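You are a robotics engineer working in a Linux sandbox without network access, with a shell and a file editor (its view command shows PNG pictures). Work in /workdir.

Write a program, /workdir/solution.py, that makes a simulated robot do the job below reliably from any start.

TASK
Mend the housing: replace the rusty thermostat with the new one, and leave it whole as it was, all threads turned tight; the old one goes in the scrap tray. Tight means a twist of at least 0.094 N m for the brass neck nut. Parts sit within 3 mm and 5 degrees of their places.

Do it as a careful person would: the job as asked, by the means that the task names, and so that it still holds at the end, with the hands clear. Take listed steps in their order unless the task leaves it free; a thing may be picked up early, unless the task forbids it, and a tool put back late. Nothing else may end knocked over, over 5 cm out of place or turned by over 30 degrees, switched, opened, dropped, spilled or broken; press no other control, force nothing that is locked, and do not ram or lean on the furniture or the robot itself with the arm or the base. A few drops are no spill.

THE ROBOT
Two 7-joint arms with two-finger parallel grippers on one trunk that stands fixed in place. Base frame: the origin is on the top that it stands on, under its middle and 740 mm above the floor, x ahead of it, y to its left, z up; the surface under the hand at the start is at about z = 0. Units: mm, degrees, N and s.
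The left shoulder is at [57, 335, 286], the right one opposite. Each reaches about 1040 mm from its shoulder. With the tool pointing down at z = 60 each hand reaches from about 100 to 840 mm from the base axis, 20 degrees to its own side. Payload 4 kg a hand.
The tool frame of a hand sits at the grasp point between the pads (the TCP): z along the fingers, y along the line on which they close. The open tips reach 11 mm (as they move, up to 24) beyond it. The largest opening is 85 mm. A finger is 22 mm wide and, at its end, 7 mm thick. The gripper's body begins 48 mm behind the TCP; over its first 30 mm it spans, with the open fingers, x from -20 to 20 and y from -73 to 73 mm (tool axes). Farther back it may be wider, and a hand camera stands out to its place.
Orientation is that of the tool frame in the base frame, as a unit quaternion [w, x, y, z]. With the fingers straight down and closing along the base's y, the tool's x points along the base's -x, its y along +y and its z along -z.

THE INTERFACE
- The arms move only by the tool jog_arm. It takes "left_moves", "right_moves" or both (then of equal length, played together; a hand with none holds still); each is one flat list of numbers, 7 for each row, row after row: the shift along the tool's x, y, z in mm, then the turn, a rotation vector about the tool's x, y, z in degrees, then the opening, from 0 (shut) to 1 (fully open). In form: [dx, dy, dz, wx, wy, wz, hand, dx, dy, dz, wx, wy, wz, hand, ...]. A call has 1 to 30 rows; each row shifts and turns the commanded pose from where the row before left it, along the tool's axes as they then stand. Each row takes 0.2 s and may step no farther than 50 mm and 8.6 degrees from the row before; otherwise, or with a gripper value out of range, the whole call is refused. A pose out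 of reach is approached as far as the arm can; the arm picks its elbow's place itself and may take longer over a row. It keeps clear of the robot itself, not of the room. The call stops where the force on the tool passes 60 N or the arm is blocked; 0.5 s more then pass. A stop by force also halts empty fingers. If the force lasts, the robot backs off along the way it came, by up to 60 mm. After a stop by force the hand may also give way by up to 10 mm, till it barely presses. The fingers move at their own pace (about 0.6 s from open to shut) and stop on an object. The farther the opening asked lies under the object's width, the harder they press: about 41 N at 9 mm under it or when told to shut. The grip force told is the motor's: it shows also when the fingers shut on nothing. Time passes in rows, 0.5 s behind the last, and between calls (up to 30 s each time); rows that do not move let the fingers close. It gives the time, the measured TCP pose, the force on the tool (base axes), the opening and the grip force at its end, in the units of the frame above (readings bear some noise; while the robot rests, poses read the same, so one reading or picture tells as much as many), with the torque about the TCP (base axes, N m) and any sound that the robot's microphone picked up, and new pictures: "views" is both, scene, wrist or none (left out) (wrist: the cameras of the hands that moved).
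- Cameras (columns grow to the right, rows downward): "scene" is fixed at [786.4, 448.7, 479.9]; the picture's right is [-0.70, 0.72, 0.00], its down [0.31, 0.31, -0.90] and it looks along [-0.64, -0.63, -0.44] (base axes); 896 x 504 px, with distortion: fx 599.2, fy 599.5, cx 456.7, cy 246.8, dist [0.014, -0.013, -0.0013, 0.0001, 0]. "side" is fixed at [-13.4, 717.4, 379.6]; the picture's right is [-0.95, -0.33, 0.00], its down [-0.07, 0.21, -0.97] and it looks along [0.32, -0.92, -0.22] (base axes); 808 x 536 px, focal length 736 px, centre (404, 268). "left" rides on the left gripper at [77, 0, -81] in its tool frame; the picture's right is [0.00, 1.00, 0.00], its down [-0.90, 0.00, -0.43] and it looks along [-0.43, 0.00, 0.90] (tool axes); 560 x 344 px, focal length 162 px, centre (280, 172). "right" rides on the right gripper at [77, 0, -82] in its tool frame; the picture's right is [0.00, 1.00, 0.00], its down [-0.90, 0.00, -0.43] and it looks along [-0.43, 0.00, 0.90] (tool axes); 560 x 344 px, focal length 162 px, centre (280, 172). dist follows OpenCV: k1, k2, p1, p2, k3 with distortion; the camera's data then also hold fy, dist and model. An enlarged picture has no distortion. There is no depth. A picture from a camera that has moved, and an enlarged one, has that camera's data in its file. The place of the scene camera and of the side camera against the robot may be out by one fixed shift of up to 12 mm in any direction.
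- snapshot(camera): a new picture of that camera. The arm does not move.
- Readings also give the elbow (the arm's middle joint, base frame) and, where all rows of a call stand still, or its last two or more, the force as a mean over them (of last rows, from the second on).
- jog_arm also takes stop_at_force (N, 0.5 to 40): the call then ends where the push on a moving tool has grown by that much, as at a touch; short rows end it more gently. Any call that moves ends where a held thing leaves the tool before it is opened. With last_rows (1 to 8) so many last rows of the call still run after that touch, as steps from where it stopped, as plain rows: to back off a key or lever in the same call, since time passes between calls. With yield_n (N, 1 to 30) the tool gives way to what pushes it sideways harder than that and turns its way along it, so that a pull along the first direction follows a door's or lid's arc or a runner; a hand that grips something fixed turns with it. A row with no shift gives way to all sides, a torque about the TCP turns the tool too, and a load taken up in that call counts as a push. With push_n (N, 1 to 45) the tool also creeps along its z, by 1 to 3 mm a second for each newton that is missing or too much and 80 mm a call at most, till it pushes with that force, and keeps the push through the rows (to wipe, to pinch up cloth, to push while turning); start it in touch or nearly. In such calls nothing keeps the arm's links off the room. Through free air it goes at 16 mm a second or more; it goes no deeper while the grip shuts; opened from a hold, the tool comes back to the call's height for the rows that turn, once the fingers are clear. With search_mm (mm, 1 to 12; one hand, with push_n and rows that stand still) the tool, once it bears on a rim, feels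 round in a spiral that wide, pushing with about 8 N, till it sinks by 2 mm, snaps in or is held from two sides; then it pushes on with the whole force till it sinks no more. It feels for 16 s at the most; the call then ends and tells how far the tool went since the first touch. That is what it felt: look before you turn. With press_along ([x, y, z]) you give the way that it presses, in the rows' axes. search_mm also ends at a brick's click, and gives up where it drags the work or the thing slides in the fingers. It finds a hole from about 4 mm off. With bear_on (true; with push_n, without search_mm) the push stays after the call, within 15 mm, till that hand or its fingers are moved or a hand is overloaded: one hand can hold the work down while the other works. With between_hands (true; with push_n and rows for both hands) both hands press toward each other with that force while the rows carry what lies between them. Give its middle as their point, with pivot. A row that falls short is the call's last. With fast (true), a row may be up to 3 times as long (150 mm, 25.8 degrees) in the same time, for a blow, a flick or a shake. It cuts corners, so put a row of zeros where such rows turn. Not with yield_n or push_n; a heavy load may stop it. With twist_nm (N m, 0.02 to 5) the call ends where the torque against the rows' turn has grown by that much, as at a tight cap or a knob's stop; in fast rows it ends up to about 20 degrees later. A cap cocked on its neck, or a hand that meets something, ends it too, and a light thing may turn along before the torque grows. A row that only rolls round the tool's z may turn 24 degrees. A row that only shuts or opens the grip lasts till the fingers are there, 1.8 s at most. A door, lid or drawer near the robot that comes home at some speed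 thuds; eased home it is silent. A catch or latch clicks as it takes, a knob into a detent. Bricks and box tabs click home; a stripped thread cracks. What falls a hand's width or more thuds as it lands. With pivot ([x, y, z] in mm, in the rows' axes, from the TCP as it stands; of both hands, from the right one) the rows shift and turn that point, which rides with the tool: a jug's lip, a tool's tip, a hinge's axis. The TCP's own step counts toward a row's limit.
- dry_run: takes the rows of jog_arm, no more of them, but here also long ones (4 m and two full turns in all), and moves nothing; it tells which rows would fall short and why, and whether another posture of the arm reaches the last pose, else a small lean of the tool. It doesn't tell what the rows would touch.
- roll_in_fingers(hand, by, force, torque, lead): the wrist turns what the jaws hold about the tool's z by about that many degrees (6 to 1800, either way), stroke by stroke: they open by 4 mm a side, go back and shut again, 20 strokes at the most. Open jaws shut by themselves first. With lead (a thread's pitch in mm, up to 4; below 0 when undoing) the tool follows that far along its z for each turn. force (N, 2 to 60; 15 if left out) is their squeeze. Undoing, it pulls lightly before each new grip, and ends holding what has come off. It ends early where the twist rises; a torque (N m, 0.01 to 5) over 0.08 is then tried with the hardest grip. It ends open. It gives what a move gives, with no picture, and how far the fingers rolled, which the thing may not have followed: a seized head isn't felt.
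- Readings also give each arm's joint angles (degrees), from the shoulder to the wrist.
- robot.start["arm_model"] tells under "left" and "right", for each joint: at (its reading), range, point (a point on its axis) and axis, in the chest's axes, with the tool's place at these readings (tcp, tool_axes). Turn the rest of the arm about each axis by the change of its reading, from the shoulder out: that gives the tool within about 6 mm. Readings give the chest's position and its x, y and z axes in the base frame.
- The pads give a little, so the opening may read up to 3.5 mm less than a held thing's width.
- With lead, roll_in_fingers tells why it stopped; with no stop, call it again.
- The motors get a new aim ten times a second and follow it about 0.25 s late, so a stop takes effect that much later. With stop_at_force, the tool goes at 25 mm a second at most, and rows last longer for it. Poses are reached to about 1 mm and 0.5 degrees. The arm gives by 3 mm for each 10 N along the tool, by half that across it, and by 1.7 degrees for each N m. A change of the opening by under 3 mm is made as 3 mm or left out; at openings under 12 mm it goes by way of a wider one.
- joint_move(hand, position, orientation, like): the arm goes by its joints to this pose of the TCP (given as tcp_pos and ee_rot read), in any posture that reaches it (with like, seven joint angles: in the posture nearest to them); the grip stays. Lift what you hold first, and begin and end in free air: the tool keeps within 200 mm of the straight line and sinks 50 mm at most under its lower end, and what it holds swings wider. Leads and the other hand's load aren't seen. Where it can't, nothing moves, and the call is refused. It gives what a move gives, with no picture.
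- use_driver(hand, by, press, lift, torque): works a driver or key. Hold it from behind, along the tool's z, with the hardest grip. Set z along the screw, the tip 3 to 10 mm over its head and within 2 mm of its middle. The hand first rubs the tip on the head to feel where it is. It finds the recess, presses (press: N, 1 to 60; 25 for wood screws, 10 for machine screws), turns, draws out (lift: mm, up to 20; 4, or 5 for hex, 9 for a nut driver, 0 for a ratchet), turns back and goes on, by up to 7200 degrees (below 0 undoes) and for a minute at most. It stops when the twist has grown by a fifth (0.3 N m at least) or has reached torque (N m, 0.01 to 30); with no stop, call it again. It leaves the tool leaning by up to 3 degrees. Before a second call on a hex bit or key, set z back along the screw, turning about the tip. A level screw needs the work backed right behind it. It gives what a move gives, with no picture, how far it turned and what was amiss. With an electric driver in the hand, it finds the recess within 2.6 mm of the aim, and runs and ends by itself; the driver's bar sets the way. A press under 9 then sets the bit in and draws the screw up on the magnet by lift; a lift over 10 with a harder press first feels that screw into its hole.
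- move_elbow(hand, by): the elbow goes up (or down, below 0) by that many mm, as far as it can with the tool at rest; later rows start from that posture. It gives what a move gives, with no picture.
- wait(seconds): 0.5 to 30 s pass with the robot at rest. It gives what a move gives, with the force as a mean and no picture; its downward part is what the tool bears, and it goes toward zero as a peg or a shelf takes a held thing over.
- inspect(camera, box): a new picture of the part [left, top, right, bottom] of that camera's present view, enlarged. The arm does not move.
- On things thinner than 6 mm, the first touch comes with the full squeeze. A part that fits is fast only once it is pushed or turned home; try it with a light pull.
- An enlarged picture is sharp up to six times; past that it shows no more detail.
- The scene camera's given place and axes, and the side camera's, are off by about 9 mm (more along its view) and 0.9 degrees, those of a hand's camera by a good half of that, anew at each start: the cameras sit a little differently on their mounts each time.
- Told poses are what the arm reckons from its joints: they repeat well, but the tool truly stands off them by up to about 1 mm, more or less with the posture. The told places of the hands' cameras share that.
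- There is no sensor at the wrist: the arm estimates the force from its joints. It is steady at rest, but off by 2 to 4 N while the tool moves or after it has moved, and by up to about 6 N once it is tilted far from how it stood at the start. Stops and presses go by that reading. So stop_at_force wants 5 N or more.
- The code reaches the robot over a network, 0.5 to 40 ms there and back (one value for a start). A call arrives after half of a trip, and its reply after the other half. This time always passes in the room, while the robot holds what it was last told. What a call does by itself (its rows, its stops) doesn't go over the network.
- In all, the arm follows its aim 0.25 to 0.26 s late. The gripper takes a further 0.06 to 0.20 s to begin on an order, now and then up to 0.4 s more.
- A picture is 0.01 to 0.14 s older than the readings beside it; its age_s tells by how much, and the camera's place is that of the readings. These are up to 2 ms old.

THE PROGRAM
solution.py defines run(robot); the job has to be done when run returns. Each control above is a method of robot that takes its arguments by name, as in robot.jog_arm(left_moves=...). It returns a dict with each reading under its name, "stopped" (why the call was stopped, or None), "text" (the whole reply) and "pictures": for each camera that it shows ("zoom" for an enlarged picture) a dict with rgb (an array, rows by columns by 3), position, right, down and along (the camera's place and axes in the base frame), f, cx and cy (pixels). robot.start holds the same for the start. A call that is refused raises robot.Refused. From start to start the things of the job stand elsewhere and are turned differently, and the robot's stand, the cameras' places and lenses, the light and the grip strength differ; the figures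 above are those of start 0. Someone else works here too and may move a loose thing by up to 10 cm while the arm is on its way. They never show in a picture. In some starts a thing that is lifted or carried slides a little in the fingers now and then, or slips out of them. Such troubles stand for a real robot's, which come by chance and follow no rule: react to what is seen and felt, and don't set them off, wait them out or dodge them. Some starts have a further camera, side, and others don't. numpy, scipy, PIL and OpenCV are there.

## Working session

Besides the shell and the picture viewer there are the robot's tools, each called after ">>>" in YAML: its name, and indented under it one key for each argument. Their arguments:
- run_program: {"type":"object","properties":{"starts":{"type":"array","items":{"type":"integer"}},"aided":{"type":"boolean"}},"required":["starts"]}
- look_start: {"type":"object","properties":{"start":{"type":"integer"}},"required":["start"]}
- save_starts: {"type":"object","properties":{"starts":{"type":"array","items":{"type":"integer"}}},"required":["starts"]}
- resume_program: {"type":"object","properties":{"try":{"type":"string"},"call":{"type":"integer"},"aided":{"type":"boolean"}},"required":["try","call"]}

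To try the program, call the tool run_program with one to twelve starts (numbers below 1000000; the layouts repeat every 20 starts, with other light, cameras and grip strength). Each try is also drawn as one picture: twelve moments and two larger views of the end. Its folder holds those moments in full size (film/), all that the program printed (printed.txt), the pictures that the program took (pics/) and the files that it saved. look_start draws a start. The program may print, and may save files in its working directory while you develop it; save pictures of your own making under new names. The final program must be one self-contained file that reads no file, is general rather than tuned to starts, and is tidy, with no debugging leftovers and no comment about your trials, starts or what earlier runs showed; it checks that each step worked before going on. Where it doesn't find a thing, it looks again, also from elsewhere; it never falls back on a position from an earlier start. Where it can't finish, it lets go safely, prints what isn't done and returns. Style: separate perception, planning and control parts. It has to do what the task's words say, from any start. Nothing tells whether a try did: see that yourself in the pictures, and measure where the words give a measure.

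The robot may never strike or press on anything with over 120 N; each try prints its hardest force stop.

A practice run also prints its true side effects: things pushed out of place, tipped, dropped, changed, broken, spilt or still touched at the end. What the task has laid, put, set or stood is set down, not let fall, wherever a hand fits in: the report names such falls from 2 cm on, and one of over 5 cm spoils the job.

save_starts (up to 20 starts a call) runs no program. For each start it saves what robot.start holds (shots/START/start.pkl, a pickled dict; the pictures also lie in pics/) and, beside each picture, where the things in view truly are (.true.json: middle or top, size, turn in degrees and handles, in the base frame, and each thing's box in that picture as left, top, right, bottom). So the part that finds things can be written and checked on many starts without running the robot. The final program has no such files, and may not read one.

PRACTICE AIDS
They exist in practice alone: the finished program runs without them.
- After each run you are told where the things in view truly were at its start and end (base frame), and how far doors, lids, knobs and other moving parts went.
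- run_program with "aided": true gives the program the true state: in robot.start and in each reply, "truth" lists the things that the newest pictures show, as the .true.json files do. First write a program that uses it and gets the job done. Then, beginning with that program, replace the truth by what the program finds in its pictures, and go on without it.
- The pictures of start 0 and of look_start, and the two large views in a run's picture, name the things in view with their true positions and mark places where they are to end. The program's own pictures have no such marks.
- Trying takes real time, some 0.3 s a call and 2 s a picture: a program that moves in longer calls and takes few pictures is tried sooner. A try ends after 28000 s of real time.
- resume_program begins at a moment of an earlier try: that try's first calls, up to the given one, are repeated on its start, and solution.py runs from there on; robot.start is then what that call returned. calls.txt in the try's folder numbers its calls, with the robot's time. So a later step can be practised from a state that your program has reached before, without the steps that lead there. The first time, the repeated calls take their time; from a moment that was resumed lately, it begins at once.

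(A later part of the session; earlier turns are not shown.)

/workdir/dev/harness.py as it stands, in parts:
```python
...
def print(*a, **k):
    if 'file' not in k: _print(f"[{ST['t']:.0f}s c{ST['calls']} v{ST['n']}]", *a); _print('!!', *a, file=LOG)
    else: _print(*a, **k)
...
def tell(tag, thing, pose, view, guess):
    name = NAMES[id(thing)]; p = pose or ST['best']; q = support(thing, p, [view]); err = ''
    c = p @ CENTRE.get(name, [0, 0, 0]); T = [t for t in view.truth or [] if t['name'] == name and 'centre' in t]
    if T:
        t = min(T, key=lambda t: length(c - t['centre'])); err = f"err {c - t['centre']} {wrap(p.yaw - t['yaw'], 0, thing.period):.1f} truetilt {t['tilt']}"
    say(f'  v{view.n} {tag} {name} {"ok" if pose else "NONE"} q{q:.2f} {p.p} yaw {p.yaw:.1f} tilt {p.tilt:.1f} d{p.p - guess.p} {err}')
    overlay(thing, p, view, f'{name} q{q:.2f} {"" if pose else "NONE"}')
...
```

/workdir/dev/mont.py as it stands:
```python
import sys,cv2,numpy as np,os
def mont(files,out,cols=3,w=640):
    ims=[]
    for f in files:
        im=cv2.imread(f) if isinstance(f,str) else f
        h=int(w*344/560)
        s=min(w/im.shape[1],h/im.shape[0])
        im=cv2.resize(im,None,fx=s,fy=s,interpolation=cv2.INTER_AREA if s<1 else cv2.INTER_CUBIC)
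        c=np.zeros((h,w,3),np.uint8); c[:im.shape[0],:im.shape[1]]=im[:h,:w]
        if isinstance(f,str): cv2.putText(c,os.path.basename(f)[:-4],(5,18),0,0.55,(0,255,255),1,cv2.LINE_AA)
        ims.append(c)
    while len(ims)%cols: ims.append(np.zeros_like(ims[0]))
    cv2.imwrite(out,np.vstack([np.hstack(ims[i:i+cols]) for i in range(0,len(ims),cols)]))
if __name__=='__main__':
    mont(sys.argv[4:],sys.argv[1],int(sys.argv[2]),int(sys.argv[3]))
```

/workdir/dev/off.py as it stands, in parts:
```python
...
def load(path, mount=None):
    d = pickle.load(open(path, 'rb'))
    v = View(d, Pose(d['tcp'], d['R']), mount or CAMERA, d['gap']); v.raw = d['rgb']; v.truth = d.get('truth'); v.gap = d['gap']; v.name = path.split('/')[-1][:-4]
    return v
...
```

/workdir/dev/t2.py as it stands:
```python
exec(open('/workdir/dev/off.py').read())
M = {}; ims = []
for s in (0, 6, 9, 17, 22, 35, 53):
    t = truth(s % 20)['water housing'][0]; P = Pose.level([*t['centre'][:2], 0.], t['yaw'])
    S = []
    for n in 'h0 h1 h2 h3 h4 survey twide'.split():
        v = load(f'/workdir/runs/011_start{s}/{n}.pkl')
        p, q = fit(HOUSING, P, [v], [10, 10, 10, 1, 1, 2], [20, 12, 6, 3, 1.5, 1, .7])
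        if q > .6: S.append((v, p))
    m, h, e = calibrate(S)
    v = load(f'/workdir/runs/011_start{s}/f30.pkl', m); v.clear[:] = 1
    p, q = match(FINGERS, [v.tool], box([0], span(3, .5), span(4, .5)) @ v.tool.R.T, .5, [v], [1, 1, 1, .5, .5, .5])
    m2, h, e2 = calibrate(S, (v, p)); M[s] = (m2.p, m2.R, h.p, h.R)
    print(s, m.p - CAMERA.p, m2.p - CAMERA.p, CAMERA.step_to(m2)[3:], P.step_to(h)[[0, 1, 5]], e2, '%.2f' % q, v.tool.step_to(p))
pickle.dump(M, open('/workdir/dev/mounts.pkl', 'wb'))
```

```bash
cd /workdir && cut -c1-190 runs/018_start0/log.txt | grep -v "stop: stopped in row" | grep -v "comes_away False" | sed 's/truetilt/tt/; s/  */ /g' | head -230
```

```text
[0s c0] ===== find the housing, the tray and the new thermostat
[8s c2] joints [-49.7, -2.2, -1.4, 87.9, -0.2, 94.4, 16.5] [259.6, -549.7, 420.4]
[14s c4] joints [53.4, 11.3, 8.5, 76.7, -1.7, 92.3, 127.1] [330.1, 39.8, 400.2]
[14s c6] v2 see water housing ok q0.97 [218. 12.2 0.6] yaw -90.3 tilt 0.2 d[-20. 10.2 0.6] err [ 1.1 -7.6 0.1] -0.3 tt 0
[17s c7] go l [288.5 11.9 299.1] yaw 0.8 off [ 0.3 -0. -0.5] gap 25.9 j [ 56 12 3 94 -1 74 126]
[17s c8] v3 see water housing ok q0.98 [218.3 13.6 -0.7] yaw -90.2 tilt 0.6 d[ 0.3 1.4 -0.7] err [ 1.6 -5.9 -1.2] -0.2 tt 0
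[17s c9] v4 fingers q0.53 [-0.2 -2.8 -4. 0.1 -0. -0.1]
[20s c10] go l [218.2 11.9 194.8] yaw -18.6 off [ 0.1 -0.2 -0.1] gap 25.9 j [ 62 14 -1 113 0 53 135]
[20s c11] v5 see water housing ok q0.93 [216.2 14.2 -1. ] yaw -90.2 tilt 0.9 d[-1.8 1.9 -1. ] err [-0.2 -5.3 -1.5] -0.2 tt 0
[23s c12] go l [218.6 12.1 194.9] yaw 41.5 off [ 0.3 -0.1 -0.1] gap 25.9 j [ 72 14 10 113 -3 53 79]
[23s c13] v6 see water housing ok q0.85 [221.6 17.5 -1.2] yaw -90.2 tilt 0.6 d[ 3.5 5.2 -1.2] err [ 4.6 -2. -1.7] -0.2 tt 0
[26s c14] go l [218.1 11.9 194.6] yaw 101.6 off [ 0.1 -0.2 -0.2] gap 25.9 j [ 81 14 22 113 -7 53 22]
[26s c15] v7 see water housing ok q0.96 [221.5 23.8 -1.2] yaw -90.2 tilt 0.4 d[ 3.5 11.6 -1.2] err [ 4.3 4. -1.7] -0.2 tt 0
[29s c16] go l [218.3 12. 195.1] yaw 161.6 off [ 0.2 -0.2 0. ] gap 25.9 j [ 90 16 33 113 -10 54 -34]
[29s c17] v8 see water housing ok q0.90 [215.8 26.8 -1.2] yaw -90.2 tilt 0.4 d[-2.2 14.5 -1.2] err [-1.4 6.5 -1.7] -0.2 tt 0
[32s c18] go l [218.2 12.4 195.3] yaw -138.6 off [0.1 0.1 0.2] gap 25.9 j [101 17 47 114 -15 55 -88]
[32s c19] v9 see water housing ok q0.89 [210.9 23.4 -1.3] yaw -90.1 tilt 0.5 d[-7.1 11.2 -1.3] err [-5.9 3.1 -1.8] -0.1 tt 0
[35s c20] go l [257.9 72.4 269.8] yaw 142.7 off [-0.2 0.2 -0.1] gap 25.9 j [ 87 5 38 110 -4 66 -10]
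[35s c21] v10 see water housing ok q0.93 [218.3 26.5 -1.8] yaw -90.3 tilt 0.5 d[ 0.3 14.3 -1.8] err [ 0.9 6.4 -2.3] -0.3 tt 0
[35s c22] v11 fingers q0.54 [-0.1 -2.9 -3.9 0.1 -0. -0.1]
[35s c22] calib [ 1.6 -4. -1.7 -0.5 0.8 0. ] [216.3 20.3 0. ] -89.92 errors [0.46, 0.32, 0.26, 0.22, 0.26, 0.32, 0.3] fingers True
[40s c23] go l [309. 19.7 339.8] yaw 0.1 off [-0.2 -0.5 -0.1] gap 14.1 j [ 74 12 30 88 -6 82 135]
[40s c26] v14 see scrap tray ok q0.81 [ 340.4 -184.2 12.1] yaw 90.4 tilt 1.3 d[ 2.8 23.3 0.1] err [0.3 0.5 0.1] 0.4 tt 0
[40s c28] v16 see new thermostat ok q0.92 [396.9 86.9 34.3] yaw -8.0 tilt 0.2 d[-0.3 -1.7 -0.7] err [-0.1 -0.1 -0.7] -0.0 tt 0
[40s c28] ===== take the first nut off
[46s c29] go l [215.7 -33.9 136.7] yaw 65.6 off [-0.4 0.5 0.1] gap 24.0 j [ 90 26 32 111 -19 47 66]
[46s c30] v17 see water housing ok q0.89 [216.7 21.3 -0.2] yaw -89.7 tilt 0.0 d[ 0.4 0.9 -0.2] err [-0.3 1.3 -0.7] 0.3 tt 0
[46s c31] v18 stud brass neck nut ok q0.91 [217.3 -34. 80.4] yaw -29.9 tilt 0.1 d[ 0.3 -0.2 -0.9] err [ 0.3 1. -0.6] 0.1 tt 0
[50s c33] creep short 0.0 l [217. -34.1 99.3] yaw 60.0 off [-0.3 -0.2 -0.6] gap 24.0 j [ 86 30 27 114 -20 41 74]
[50s c34] jaws 0 gap 12.8 force 41.0
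[147s c46] strokes (1, 31) l [217.6 -32.6 106.1] yaw 95.8 off [ 0.3 1.3 -0.4] gap 12.8 j [105 38 57 114 -42 52 59]
[153s c49] strokes (1, 1) l [217.7 -32.4 105.9] yaw 95.5 off [ 0.4 1.5 -0.8] gap 12.8 j [105 38 57 114 -42 52 60]
[158s c52] strokes (1, 1) l [217.7 -33.4 106. ] yaw 95.6 off [ 0.4 0.5 -0.9] gap 12.8 j [105 38 57 114 -42 51 60]
[164s c55] strokes (1, 1) l [217.6 -32.7 106.5] yaw 95.8 off [ 0.3 1.2 -0.6] gap 12.8 j [105 38 58 114 -42 52 60]
[169s c58] strokes (1, 1) l [217.6 -32.7 106.9] yaw 95.8 off [ 0.3 1.2 -0.5] gap 12.8 j [105 38 58 114 -41 52 59]
[175s c61] strokes (1, 1) l [217.2 -33.1 107.6] yaw 95.8 off [-0.1 0.8 0. ] gap 12.8 j [105 38 58 114 -41 52 59]
[176s c62] comes_away True [217.3 -35. 111.9]
[177s c63] creep short 0.0 l [217.2 -34.3 127.2] yaw 95.3 off [-0.2 -0.4 0.6] gap 12.8 j [106 36 59 113 -38 54 57]
[177s c64] v19 held brass neck nut ok q0.77 [217.7 -35.6 107.7] yaw 5.3 tilt 0.3 d[ 0.6 -1.2 -0. ] err [ 0.7 1.4 -2.3] 0.3 tt 0
[177s c64] held step [ 0.5 -1.2 -0. 0.1 0. 0. ] [ 1.2 -0.5 19.5]
[180s c65] go l [ 213.7 -128.1 62.9] yaw 90.2 off [-0.2 0.2 -0.1] gap 12.8 j [101 49 50 99 -46 55 58]
[180s c66] v20 held brass neck nut ok q0.80 [ 214.2 -129.5 43.4] yaw 0.2 tilt 0.3 d[ 0.1 -0. 0. ] err [ 2.2 1.5 -1.6] 0.2 tt 0
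[180s c66] held step [ 0.1 -0. 0. 0.1 -0. 0. ] [ 1.2 -0.6 19.5]
[184s c68] creep short 6.0 l [ 214.4 -129. 36. ] yaw 89.8 off [ 0.5 -0.6 0. ] gap 12.8 j [100 51 48 100 -48 51 59]
[184s c68] lower high -2.0
[185s c69] jaws 24 gap 24.0 force 0.0
[186s c71] v21 see brass neck nut ok q0.97 [ 214.8 -131.2 16.9] yaw -0.6 tilt 0.5 d[-0.2 -0.9 0.4] err [ 1.8 0.8 -2.1] -0.6 tt 0
[186s c71] ===== take the second nut off
[190s c72] go l [217.3 76.5 135.9] yaw 114.9 off [ 0.5 0.1 -0.3] gap 24.0 j [110 25 69 129 -33 47 46]
[190s c73] v22 see water housing ok q0.87 [217.1 21.4 -1.1] yaw -89.8 tilt 0.0 d[ 0.4 0.2 -1.1] err [ 0.1 2.4 -1.6] 0.2 tt 0
[190s c74] v23 stud brass neck nut ok q0.93 [217.2 76.4 79.6] yaw -29.4 tilt 0.1 d[ 0.4 0. -0.9] err [ 0.2 2.4 -1.4] 0.6 tt 0
[193s c76] creep short 0.0 l [217. 76.4 99.1] yaw 120.7 off [-0.2 -0. 0.1] gap 24.0 j [104 30 63 132 -42 42 49]
[194s c77] jaws 0 gap 12.8 force 40.9
[286s c89] strokes (1, 31) l [216.6 77. 104.7] yaw 145.0 off [-0.6 0.6 -0.9] gap 12.8 j [109 33 71 132 -46 46 30]
[291s c92] strokes (1, 1) l [216.9 76.8 105.3] yaw 145.1 off [-0.3 0.4 -0.5] gap 12.8 j [109 33 72 132 -46 47 30]
[296s c95] strokes (1, 1) l [217.3 76.5 105.6] yaw 144.6 off [ 0.1 0.1 -0.4] gap 12.8 j [109 33 71 132 -46 46 30]
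[301s c98] strokes (1, 1) l [217.1 76.5 106.3] yaw 144.8 off [-0.1 0.1 0.1] gap 12.8 j [109 33 72 132 -46 46 30]
[307s c101] strokes (1, 1) l [217.1 76.4 105.8] yaw 144.7 off [-0.1 -0. -0.6] gap 12.8 j [109 33 71 132 -45 46 29]
[312s c104] strokes (1, 1) l [216.4 76.3 107.9] yaw 145.0 off [-0.8 -0.1 1.3] gap 12.8 j [109 33 72 132 -45 47 29]
[314s c105] comes_away True [217.2 76.4 110.6]
[315s c106] creep short 0.0 l [217.6 76.2 125.6] yaw 144.8 off [ 0.4 -0.2 -0. ] gap 12.8 j [112 30 75 130 -41 49 25]
[315s c107] v24 held brass neck nut ok q0.86 [218.6 76.1 106.1] yaw 54.9 tilt 0.1 d[ 1. -0.1 -0. ] err [ 0.6 2.1 -1.9] 0.9 tt 0
[315s c107] held step [ 0.5 -0.9 -0. 0.1 -0. 0. ] [ 0.9 -0.5 19.5]
[318s c108] go l [303.5 155. 62.5] yaw 149.9 off [ 0.2 -0.3 -0.3] gap 12.8 j [ 77 37 59 134 -55 39 54]
[318s c109] v25 held brass neck nut ok q0.83 [304.6 155. 43. ] yaw 59.9 tilt 0.2 d[0. 0. 0.] err [-0.4 2. -1. ] 0.9 tt 0
[318s c109] held step [ 0. -0. 0. 0.1 -0. 0. ] [ 0.9 -0.5 19.5]
[322s c111] creep short 6.7 l [302.9 155.6 36.7] yaw 149.9 off [-0.1 0.1 0. ] gap 12.8 j [ 73 40 53 135 -62 35 60]
[322s c111] lower high -1.3
[323s c112] jaws 24 gap 24.0 force 0.0
[324s c114] v26 see brass neck nut ok q0.97 [304.3 155. 17.7] yaw 60.2 tilt 0.6 d[ 0.3 -0.6 0.5] err [-0.7 2. -1.3] 1.2 tt 0
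[324s c114] ===== take the outlet neck off
[330s c115] go l [309.1 21.1 339.9] yaw 0.2 off [-0.1 0.4 -0. ] gap 14.1 j [ 91 15 53 88 -12 83 142]
[334s c117] go l [217.3 22. 184.4] yaw 0.2 off [ 0.1 0.4 -0. ] gap 67.5 j [101 18 49 116 -16 53 136]
[334s c118] v28 see outlet neck ok q0.72 [216.8 20.3 73.5] yaw -89.7 tilt 0.2 d[-0.3 -1.1 -0.4] err [-0.7 1.2 -2. ] 0.3 tt 0
[340s c120] creep short 0.0 l [216.7 19.9 106.2] yaw 0.2 off [-0.1 -0.2 -0.3] gap 67.5 j [ 94 27 41 123 -27 40 146]
[341s c121] jaws 0 gap 48.3 force 40.8
[343s c122] creep short 0.0 l [217. 20.2 137. ] yaw 0.2 off [0.1 0.1 0.5] gap 48.3 j [ 97 23 45 120 -23 45 142]
[343s c123] v29 held outlet neck ok q0.63 [217.5 20. 104.2] yaw -89.7 tilt 0.3 d[ 0.4 -0.3 0.2] err [-0.2 0.9 -1.3] 0.3 tt 0
[343s c123] held step [ 0.3 0.4 0.2 0.2 -0. -0. ] [-0.4 -0.3 32.8]
[347s c124] go l [364.3 -24.5 79.7] yaw 0.2 off [ 0.1 -0.2 -0.1] gap 48.3 j [ 74 41 38 101 -33 49 160]
[347s c125] v30 held outlet neck ok q0.72 [364.7 -24.9 47. ] yaw -89.7 tilt 0.5 d[-0. -0. 0.1] err [-1.1 1.2 -1.5] 0.3 tt 0
[347s c125] held step [ 0. -0. 0.1 0.2 0. 0. ] [-0.4 -0.3 32.7]
[351s c127] creep short 6.5 l [363.6 -24.3 53.2] yaw -0.2 off [-0.7 -0.2 0. ] gap 48.3 j [ 70 43 33 102 -32 45 159]
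[351s c127] lower high -1.5
[352s c128] jaws 67 gap 66.9 force 0.0
[353s c130] v31 see outlet neck ok q0.74 [363.8 -24.7 20.4] yaw -90.3 tilt 0.2 d[ 0. -0.2 -0.1] err [-0.6 1.3 -2.1] -0.3 tt 0
[353s c130] ===== put the rusty thermostat in the scrap tray
[355s c131] go l [216.8 21.8 123.7] yaw 0.1 off [-0.2 0.3 -0.1] gap 25.9 j [ 93 24 40 122 -23 42 142]
[355s c132] v32 see rusty thermostat ok q0.72 [216.7 20.5 58.7] yaw -89.7 tilt 0.1 d[-0.4 -0.9 0.2] err [-0.3 1.5 -0.3] 0.3 tt 0
[358s c134] creep short 0.0 l [216.6 20.5 94.3] yaw 0.1 off [-0.2 -0.1 0.1] gap 25.6 j [ 90 28 36 123 -27 37 145]
[359s c135] jaws 0 gap 12.2 force 40.1
[361s c136] creep short 0.0 l [216.5 20.3 124.3] yaw 0.1 off [-0.2 -0.3 0.1] gap 12.2 j [ 93 24 40 121 -23 42 142]
[361s c137] v33 held rusty thermostat ok q0.72 [216.6 19.9 88.9] yaw -89.9 tilt 0.1 d[ 0.1 -0.3 0.1] err [-0.4 0.9 -1.1] 0.1 tt 0
[361s c137] held step [0.3 0.1 0.1 0.1 0. 0.1] [-0.1 -0.4 35.4]
[365s c138] go l [ 340.1 -184.3 118.8] yaw 0.3 off [ 0. 0. -0.4] gap 12.2 j [ 78 50 35 71 -28 67 138]
[365s c139] v34 see scrap tray ok q0.64 [ 345. -184. 10.2] yaw 90.5 tilt 1.1 d[ 4.6 0.2 -1.9] err [ 4.9 0.7 -1.8] 0.5 tt 0
[367s c140] go l [ 345. -183.7 97.4] yaw 0.3 off [ 0.1 0.3 -0.1] gap 12.2 j [ 78 52 35 72 -30 65 139]
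[367s c141] v35 held rusty thermostat ok q0.74 [ 344.9 -184. 62. ] yaw -89.6 tilt 0.3 d[-0. 0. 0.1] err [ 0.9 1. -1. ] 0.4 tt 0
[367s c141] held step [-0. -0. 0.1 0. -0. 0. ] [-0.1 -0.3 35.4]
[371s c143] creep short 8.4 l [ 345.1 -184.1 73. ] yaw 0.8 off [ 0.2 0. -0. ] gap 12.2 j [ 78 53 34 74 -31 62 139]
[371s c143] lower high 0.4
[372s c144] jaws 26 gap 25.9 force 0.0
[373s c146] v36 see rusty thermostat ok q0.78 [ 345.3 -184.6 37.6] yaw -89.1 tilt 0.2 d[ 0. -0. -0.1] err [ 1.3 1.4 -1.4] -0.1 tt 0
[373s c146] ===== fit the new thermostat
[377s c147] go l [395.7 87.6 99.3] yaw 82.5 off [-0.7 0.3 -0.3] gap 25.9 j [ 73 40 56 111 -42 52 103]
[377s c148] v37 see new thermostat ok q0.83 [397. 88.3 33.3] yaw -7.5 tilt 0.3 d[ 0. 1.4 -1. ] err [-0. 1.3 -1.7] 0.5 tt 0
[380s c150] creep short 0.0 l [396.9 88.3 68.5] yaw 82.3 off [-0.2 0.1 -0.4] gap 25.9 j [ 70 43 53 112 -47 49 106]
[381s c151] jaws 0 gap 12.2 force 41.2
[383s c152] creep short 0.0 l [396.7 88.1 98.7] yaw 82.5 off [-0.5 -0.1 -0.2] gap 12.2 j [ 72 40 56 111 -42 52 103]
[383s c153] v38 held new thermostat ok q0.82 [396.9 88. 63.4] yaw -7.5 tilt 0.3 d[ 0.4 -0.2 0.2] err [-0.1 2. -1.6] 0.5 tt 1
[383s c153] held step [ 0.4 -0.2 0.2 -0.3 0.1 0. ] [ 0.2 -0.4 35.3]
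[387s c154] go l [216.6 21.1 134.7] yaw 0.2 off [-0.3 -0.4 -0. ] gap 12.2 j [ 94 22 40 121 -21 43 139]
[387s c155] v39 see water housing ok q0.92 [216.6 20.6 -0.6] yaw -89.8 tilt 0.0 d[-0.6 -0.8 -0.6] err [-0.4 1.6 -1.1] 0.2 tt 0
[387s c156] v40 held new thermostat ok q0.78 [216.5 20.7 99.6] yaw -89.8 tilt 0.1 d[-0.1 0.1 0.2] err [-0.5 0.7 -0.4] 0.2 tt 1
[387s c156] held step [-0.1 -0.1 0.2 -0. 0. -0. ] [ 0.3 -0.3 35.1]
[392s c158] creep short 7.6 l [215.9 21. 93.7] yaw 0.3 off [-0.8 -0. 0. ] gap 12.2 j [ 90 27 36 124 -27 36 144]
[392s c158] lower high -0.4
[393s c159] jaws 26 gap 25.9 force 0.1
[394s c161] v41 see new thermostat ok q0.72 [215.8 20.3 58.9] yaw -89.6 tilt 0.1 d[-0. -0.2 0.3] err [-0.2 1.3 -0.1] 0.4 tt 0
[394s c162] v42 see water housing ok q0.96 [216.6 20.4 -0.7] yaw -89.7 tilt 0.0 d[ 0. -0.2 -0.7] err [-0.4 1.4 -1.2] 0.3 tt 0
[394s c162] ===== fit the outlet neck
[396s c163] go l [364.3 -24. 131.1] yaw 0.0 off [0.1 0.4 0.2] gap 67.2 j [ 73 36 37 98 -26 55 154]
[396s c164] v43 see outlet neck ok q0.71 [364. -24.9 20.1] yaw -90.1 tilt 0.3 d[ 0.2 -0.2 -0.3] err [-0.3 1.1 -2.4] -0.1 tt 0
[402s c166] creep short 0.0 l [364.8 -24.7 53.1] yaw -0.0 off [0.6 0.2 0. ] gap 67.2 j [ 69 43 32 102 -31 45 158]
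[403s c167] jaws 0 gap 48.3 force 41.1
[405s c168] creep short 0.0 l [364.1 -24.6 83.4] yaw -0.3 off [-0.1 0.3 0.3] gap 48.3 j [ 71 40 34 100 -29 49 157]
[405s c169] v44 held outlet neck ok q0.65 [363.6 -24.8 50.6] yaw -90.4 tilt 1.5 d[-0.2 -0.4 0.2] err [-0.7 1.1 -1.9] 0.6 tt 0
[405s c169] held step [ 0.4 -0.2 0.2 2. -0.2 0. ] [ 0.2 -0.4 32.8]
[408s c170] go l [218.1 20.7 139.5] yaw -0.0 off [ 0.1 -0. 0.2] gap 48.3 j [ 91 23 39 119 -21 47 141]
[408s c171] v45 see water housing ok q0.76 [216.7 20.3 -0.4] yaw -89.8 tilt 0.0 d[ 0.1 -0.1 -0.4] err [-0.3 1.3 -0.9] 0.2 tt 0
[408s c172] v46 held outlet neck ok q0.63 [216.7 20.4 106.8] yaw -90.1 tilt 0.2 d[-0.1 -0.1 0. ] err [-1.7 0.3 -1.7] -0.1 tt 1
[408s c172] held step [ 0.1 -0.1 0. -0.2 -0. -0.1] [ 0.3 -0.5 32.7]
[412s c174] creep short 7.2 l [218. 20.5 106.6] yaw 0.1 off [ 0. -0.2 0. ] gap 48.3 j [ 88 26 35 121 -25 41 144]
[412s c174] lower high -0.8
[413s c175] jaws 67 gap 66.9 force 0.0
[415s c177] v47 see outlet neck ok q0.71 [216.7 19.8 73.6] yaw -90.0 tilt 0.1 d[ 0.1 -0.4 -0.3] err [-0.8 0.7 -1.9] 0.0 tt 0
[415s c178] v48 see water housing ok q0.91 [216.5 20.3 -0.6] yaw -89.8 tilt 0.0 d[-0.2 -0.1 -0.6] err [-0.5 1.3 -1.1] 0.2 tt 0
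[415s c178] ===== screw the first nut on
[418s c179] go l [ 214.9 -131.7 83.7] yaw 29.5 off [ 0. 0. -0.2] gap 24.0 j [ 96 44 40 96 -33 53 107]
[418s c180] v49 see brass neck nut ok q0.96 [ 213.8 -131.1 17.4] yaw 0.4 tilt 0.4 d[-1. 0.1 0.5] err [ 0.8 0.9 -1.6] 0.4 tt 0
[421s c182] creep short 0.0 l [ 213.6 -130.9 36.6] yaw 30.4 off [-0.2 0.2 -0.3] gap 24.0 j [ 94 48 36 98 -37 47 110]
[422s c183] jaws 0 gap 12.8 force 41.0
[424s c184] creep short 0.0 l [ 213.6 -130.8 67.2] yaw 30.3 off [-0.2 0.3 0.3] gap 12.8 j [ 95 45 38 97 -34 50 107]
[424s c185] v50 held brass neck nut ok q0.92 [ 213.9 -130.9 47.8] yaw 0.3 tilt 0.5 d[ 0.4 -0.2 0.1] err [ 0.9 1.1 -1.2] 0.3 tt 0
[424s c185] held step [ 0.4 -0.2 0.1 0.1 -0. 0. ] [-0.2 -0.4 19.4]
[427s c186] go l [215.7 -34.2 122.3] yaw 65.6 off [-0.3 0.3 0. ] gap 12.8 j [104 34 53 113 -35 51 82]
[427s c187] v51 see water housing ok q0.82 [217.2 20.4 -0.3] yaw -89.7 tilt 0.0 d[ 0.7 0.1 -0.3] err [ 0.2 1.4 -0.8] 0.3 tt 0
[427s c188] v52 held brass neck nut ok q0.93 [216.3 -34.2 102.9] yaw 35.7 tilt 0.3 d[ 0. -0. -0.] err [ 0.3 0.8 -1.1] 0.7 tt 1
[427s c188] held step [ 0. -0. -0. 0. -0.1 -0. ] [-0.2 -0.5 19.4]
[430s c190] creep short 7.1 l [217.5 -34.4 107.2] yaw 65.6 off [0.5 0.2 0. ] gap 12.8 j [101 35 51 114 -37 48 84]
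[430s c190] lower high -0.9
[532s c205] strokes (-1, 33) l [216.6 -34.7 101.8] yaw 35.3 off [-0.9 -0.1 0.4] gap 12.8 j [ 83 29 22 114 -17 40 95]
[566s c237] turn_home l [216.9 -34.5 101.3] yaw 42.3 off [-0.6 0.1 0.5] gap 13.4 j [ 82 29 22 114 -17 40 88] at -24 z 100.82
[567s c238] jaws 24 gap 24.3 force 0.1
[568s c239] ===== screw the second nut on
[572s c240] go l [304.8 155.5 83.3] yaw 90.3 off [-0.1 0.3 -0.4] gap 24.3 j [ 61 25 34 131 -28 31 85]
[572s c241] v53 see brass neck nut ok q0.96 [304.6 153.8 18. ] yaw 59.7 tilt 0.5 d[ 0.3 -1.3 0.3] err [-0.4 0.8 -1. ] 0.7 tt 0
[576s c243] creep short 0.0 l [304.1 154. 37.2] yaw 89.8 off [-0.5 0.4 -0.3] gap 24.3 j [ 55 32 26 134 -37 22 93]
[577s c244] jaws 0 gap 12.8 force 40.7
[578s c245] creep short 0.0 l [304.2 154.1 67.4] yaw 89.8 off [-0.4 0.5 -0.1] gap 12.8 j [ 60 28 32 132 -31 28 87]
[578s c246] v54 held brass neck nut ok q0.88 [304.6 154.4 48. ] yaw 59.9 tilt 0.4 d[0.4 0.1 0.1] err [-0.4 1.4 -1. ] 0.9 tt 0
[578s c246] held step [ 0.3 -0.3 0.1 -0. 0. 0. ] [-0.1 -0.4 19.4]
[581s c247] go l [216.1 75.6 122.2] yaw 114.9 off [-0.3 0.3 -0.2] gap 12.8 j [ 96 20 48 130 -25 39 35]
[581s c248] v55 see water housing ok q0.88 [217.5 21.5 -0.6] yaw -89.8 tilt 0.0 d[ 0.2 1.1 -0.6] err [ 0.5 1.5 -1.1] 0.2 tt 0
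[581s c249] v56 held brass neck nut ok q0.85 [216.5 75.9 102.8] yaw 85.0 tilt 0.1 d[0.1 0. 0. ] err [ 0.5 1.9 -1.2] 1.0 tt 1
[581s c249] held step [ 0. -0.1 0. -0. -0. 0. ] [-0.1 -0.5 19.4]
[584s c251] creep short 7.6 l [217.2 76.1 107.4] yaw 114.7 off [ 0.4 -0.1 -0. ] gap 12.8 j [ 93 22 45 131 -28 36 38]
[584s c251] lower high -0.4
[684s c266] strokes (-1, 33) l [216.9 76.2 102.2] yaw 84.3 off [-0.4 -0.3 0.8] gap 12.8 j [ 73 20 19 131 -12 31 51]
[721s c298] turn_home l [217.1 76.5 101.2] yaw 91.3 off [-0.2 -0. 0.4] gap 13.4 j [ 75 20 21 131 -14 31 45] at -24 z 100.82
[722s c299] jaws 24 gap 23.7 force 0.1
[723s c300] ===== tighten the first nut
[726s c301] go l [217.8 -33.4 136.2] yaw 65.7 off [0.1 0.1 0.2] gap 23.7 j [ 78 25 15 111 -9 46 57]
[726s c302] v57 see water housing ok q0.92 [217. 20.5 -0.2] yaw -89.7 tilt 0.0 d[-0.5 -1. -0.2] err [-1. 0.5 -0.7] 0.3 tt 0
[726s c303] v58 stud brass neck nut ok q0.88 [217.4 -34.7 80.9] yaw 17.8 tilt 0.1 d[ 0.2 -0.2 -0.4] err [ 0.4 0.3 -0.1] 0.8 tt 0
[730s c305] creep short 0.0 l [217.8 -34.2 100.6] yaw 107.8 off [0.3 0.5 0.2] gap 23.7 j [ 84 30 24 114 -18 40 24]
[731s c306] jaws 0 gap 12.8 force 40.9
[732s c308] turn_home l [217.5 -33.9 100.5] yaw 96.3 off [0. 0.8 0.2] gap 14.1 j [ 82 29 22 114 -16 40 34] at 30 z 100.33
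[738s c313] mean_twist 0.24
[738s c314] jaws 24 gap 24.0 force 0.0
[744s c319] mean_twist 0.07
[747s c321] go l [217.6 -34.6 136.5] yaw 65.8 off [ 0.2 -0.1 0.1] gap 24.0 j [ 78 25 16 111 -9 45 57]
[747s c322] v59 see water housing ok q0.92 [217. 20.5 -0.3] yaw -89.8 tilt 0.0 d[-0. -0. -0.3] err [-1. 0.5 -0.8] 0.2 tt 0
[747s c323] v60 stud brass neck nut ok q0.85 [217.4 -34.7 80.8] yaw 17.2 tilt 0.1 d[ 0.2 -0.2 -0.4] err [ 0.4 0.3 -0.2] 1.2 tt 0
!! the first nut: 0.17 N m, -0.7 mm above its seat
[747s c323] ===== tighten the second nut
[750s c324] go l [216.7 76.5 136.4] yaw 114.7 off [-0.1 0.6 0.1] gap 24.0 j [ 80 15 27 128 -11 39 20]
[750s c325] v61 see water housing ok q0.86 [217.2 21.1 -0.4] yaw -90.0 tilt 0.0 d[ 0.2 0.6 -0.4] err [-0.8 1.1 -0.9] 0.0 tt 0
[750s c326] v62 stud brass neck nut ok q0.88 [217.6 76.1 80.5] yaw 7.9 tilt 0.1 d[ 0.4 -0. -0.6] err [-0.4 1.1 -0.5] -0.1 tt 0
[755s c328] creep short 0.0 l [217.5 76.2 100.1] yaw 158.0 off [-0.1 0.1 0.1] gap 24.0 j [ 85 22 34 131 -22 32 -12]
[756s c329] jaws 0 gap 12.8 force 41.1
[757s c331] turn_home l [217.7 76. 99.9] yaw 146.4 off [ 0.1 -0.1 -0. ] gap 14.1 j [ 81 21 30 131 -20 32 -3] at 31 z 99.93
[762s c336] mean_twist 0.07
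[763s c337] jaws 24 gap 24.0 force 0.1
[768s c342] mean_twist -0.11
[772s c344] go l [217.3 76.2 136. ] yaw 114.7 off [ 0. 0. -0.1] gap 24.0 j [ 80 15 27 128 -11 38 20]
[772s c345] v63 see water housing ok q0.86 [217.1 20.8 -0.4] yaw -90.0 tilt 0.0 d[-0.1 -0.4 -0.4] err [-0.9 0.8 -0.9] 0.0 tt 0
[772s c346] v64 stud brass neck nut ok q0.88 [217.6 75.9 80.6] yaw 6.6 tilt 0.1 d[ 0.5 0.1 -0.5] err [-0.4 0.9 -0.4] -0.4 tt 0
!! the second nut: 0.18 N m, -0.9 mm above its seat
[772s c346] ===== get the hand clear
[775s c347] creep short 0.0 l [216.7 76. 196. ] yaw 114.7 off [-0.5 -0.2 -0.1] gap 24.0 j [ 82 7 27 122 -4 51 13]
!! The housing is mended.
!! end
```

View /workdir/runs/018_start0/film.png

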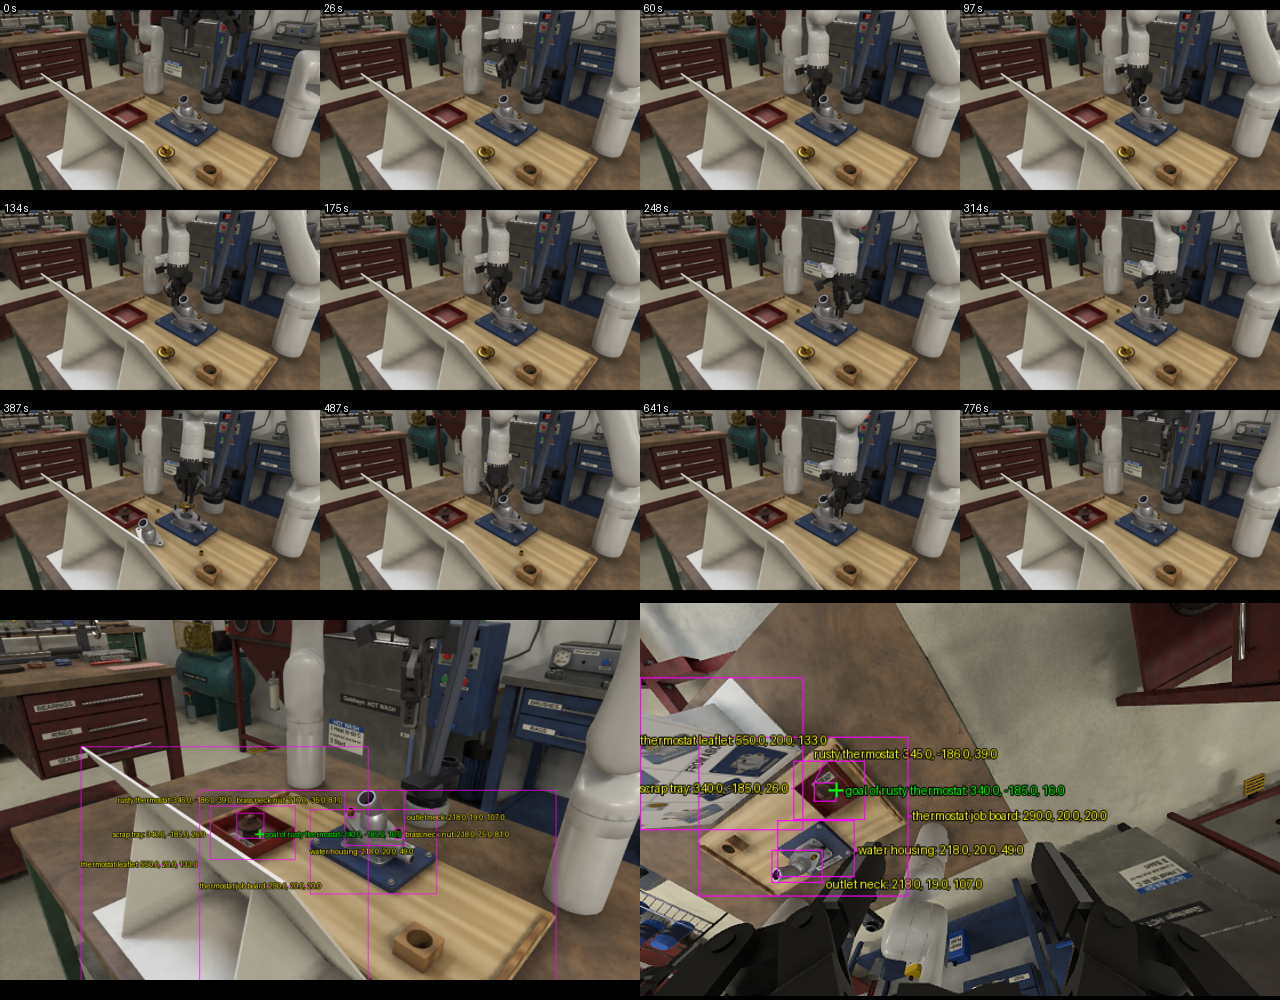

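```bash
cd /workdir && python dev/mont.py dev/m.png 3 660 runs/018_start0/o0{04,11,14,34,19,29}.jpg; python dev/t2.py; python - <<'EOF'
import pickle
d = pickle.load(open('/workdir/runs/018_start0/v060.pkl','rb')); print([t for t in d['truth'] if 'nut' in t['name']])
EOF
```

```text
0 [ 3.24  3.55 -0.08] [3.43 3.   0.13] [-0.26  0.5   0.41] [-0.51 -1.23 -0.38] [0.28 0.41 0.13 0.19 0.19 0.23] 1.00 [ 0.29  0.31 -0.81 -0.08 -0.09  0.24]
6 [ 7.08  1.55 -3.68] [ 6.89  1.54 -3.75] [-0.83  0.21  0.03] [-0.08 -0.15  0.03] [0.14 0.12 0.19 0.19 0.22 0.25 0.3 ] 1.00 [ 0.2   0.03  0.01 -0.01  0.02 -0.07]
9 [ 2.32 -3.89  0.48] [ 2.58 -4.29  0.65] [-0.44 -0.34 -0.2 ] [0.48 0.4  0.08] [0.23 0.21 0.14 0.11 0.26 0.28 0.47] 0.94 [-0.44  0.37  0.19  0.1   0.11 -0.04]
17 [ 3.73 -0.32 -2.87] [ 3.43 -0.33 -3.01] [-0.2  -0.55 -0.08] [ 0.82  0.7  -0.04] [0.19 0.24 0.12 0.22 0.12 0.17 0.19] 1.00 [ 0.06 -0.    0.37  0.   -0.05  0.09]
22 [ 3.85  1.3  -8.7 ] [ 3.16  1.   -9.11] [-0.46 -0.19 -0.08] [-0.   -0.3   0.01] [0.41 0.27 0.19 0.19 0.23 0.32 0.41] 0.94 [-0.29  0.16  1.44  0.02 -0.2  -0.01]
35 [-3.54  0.49 -4.14] [-2.95  1.14 -4.27] [-0.3   0.02 -0.14] [ 1.11 -0.6  -0.09] [0.2  0.23 0.28 0.17 0.31 0.14 0.3 ] 0.96 [-0.13 -0.6  -0.37 -0.04 -0.01 -0.05]
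53 [-4.83  2.91  7.39] [-4.78  3.77  7.27] [-0.36 -0.41 -0.6 ] [ 0.2  -0.14 -0.16] [0.13 0.23 0.16 0.23 0.03 0.41 0.19] 0.96 [-0.07 -0.62  0.21 -0.08 -0.12  0.03]
[{'name': 'brass neck nut', 'centre': [218.0, 75.0, 81.0], 'size': [13.0, 15.0, 13.0], 'yaw': -52.0, 'tilt': 0, 'foot_top_z': [75.0, 88.0]}, {'name': 'brass neck nut', 'centre': [217.0, -35.0, 81.0], 'size': [13.0, 15.0, 13.0], 'yaw': -44.0, 'tilt': 0, 'foot_top_z': [75.0, 88.0]}]
```

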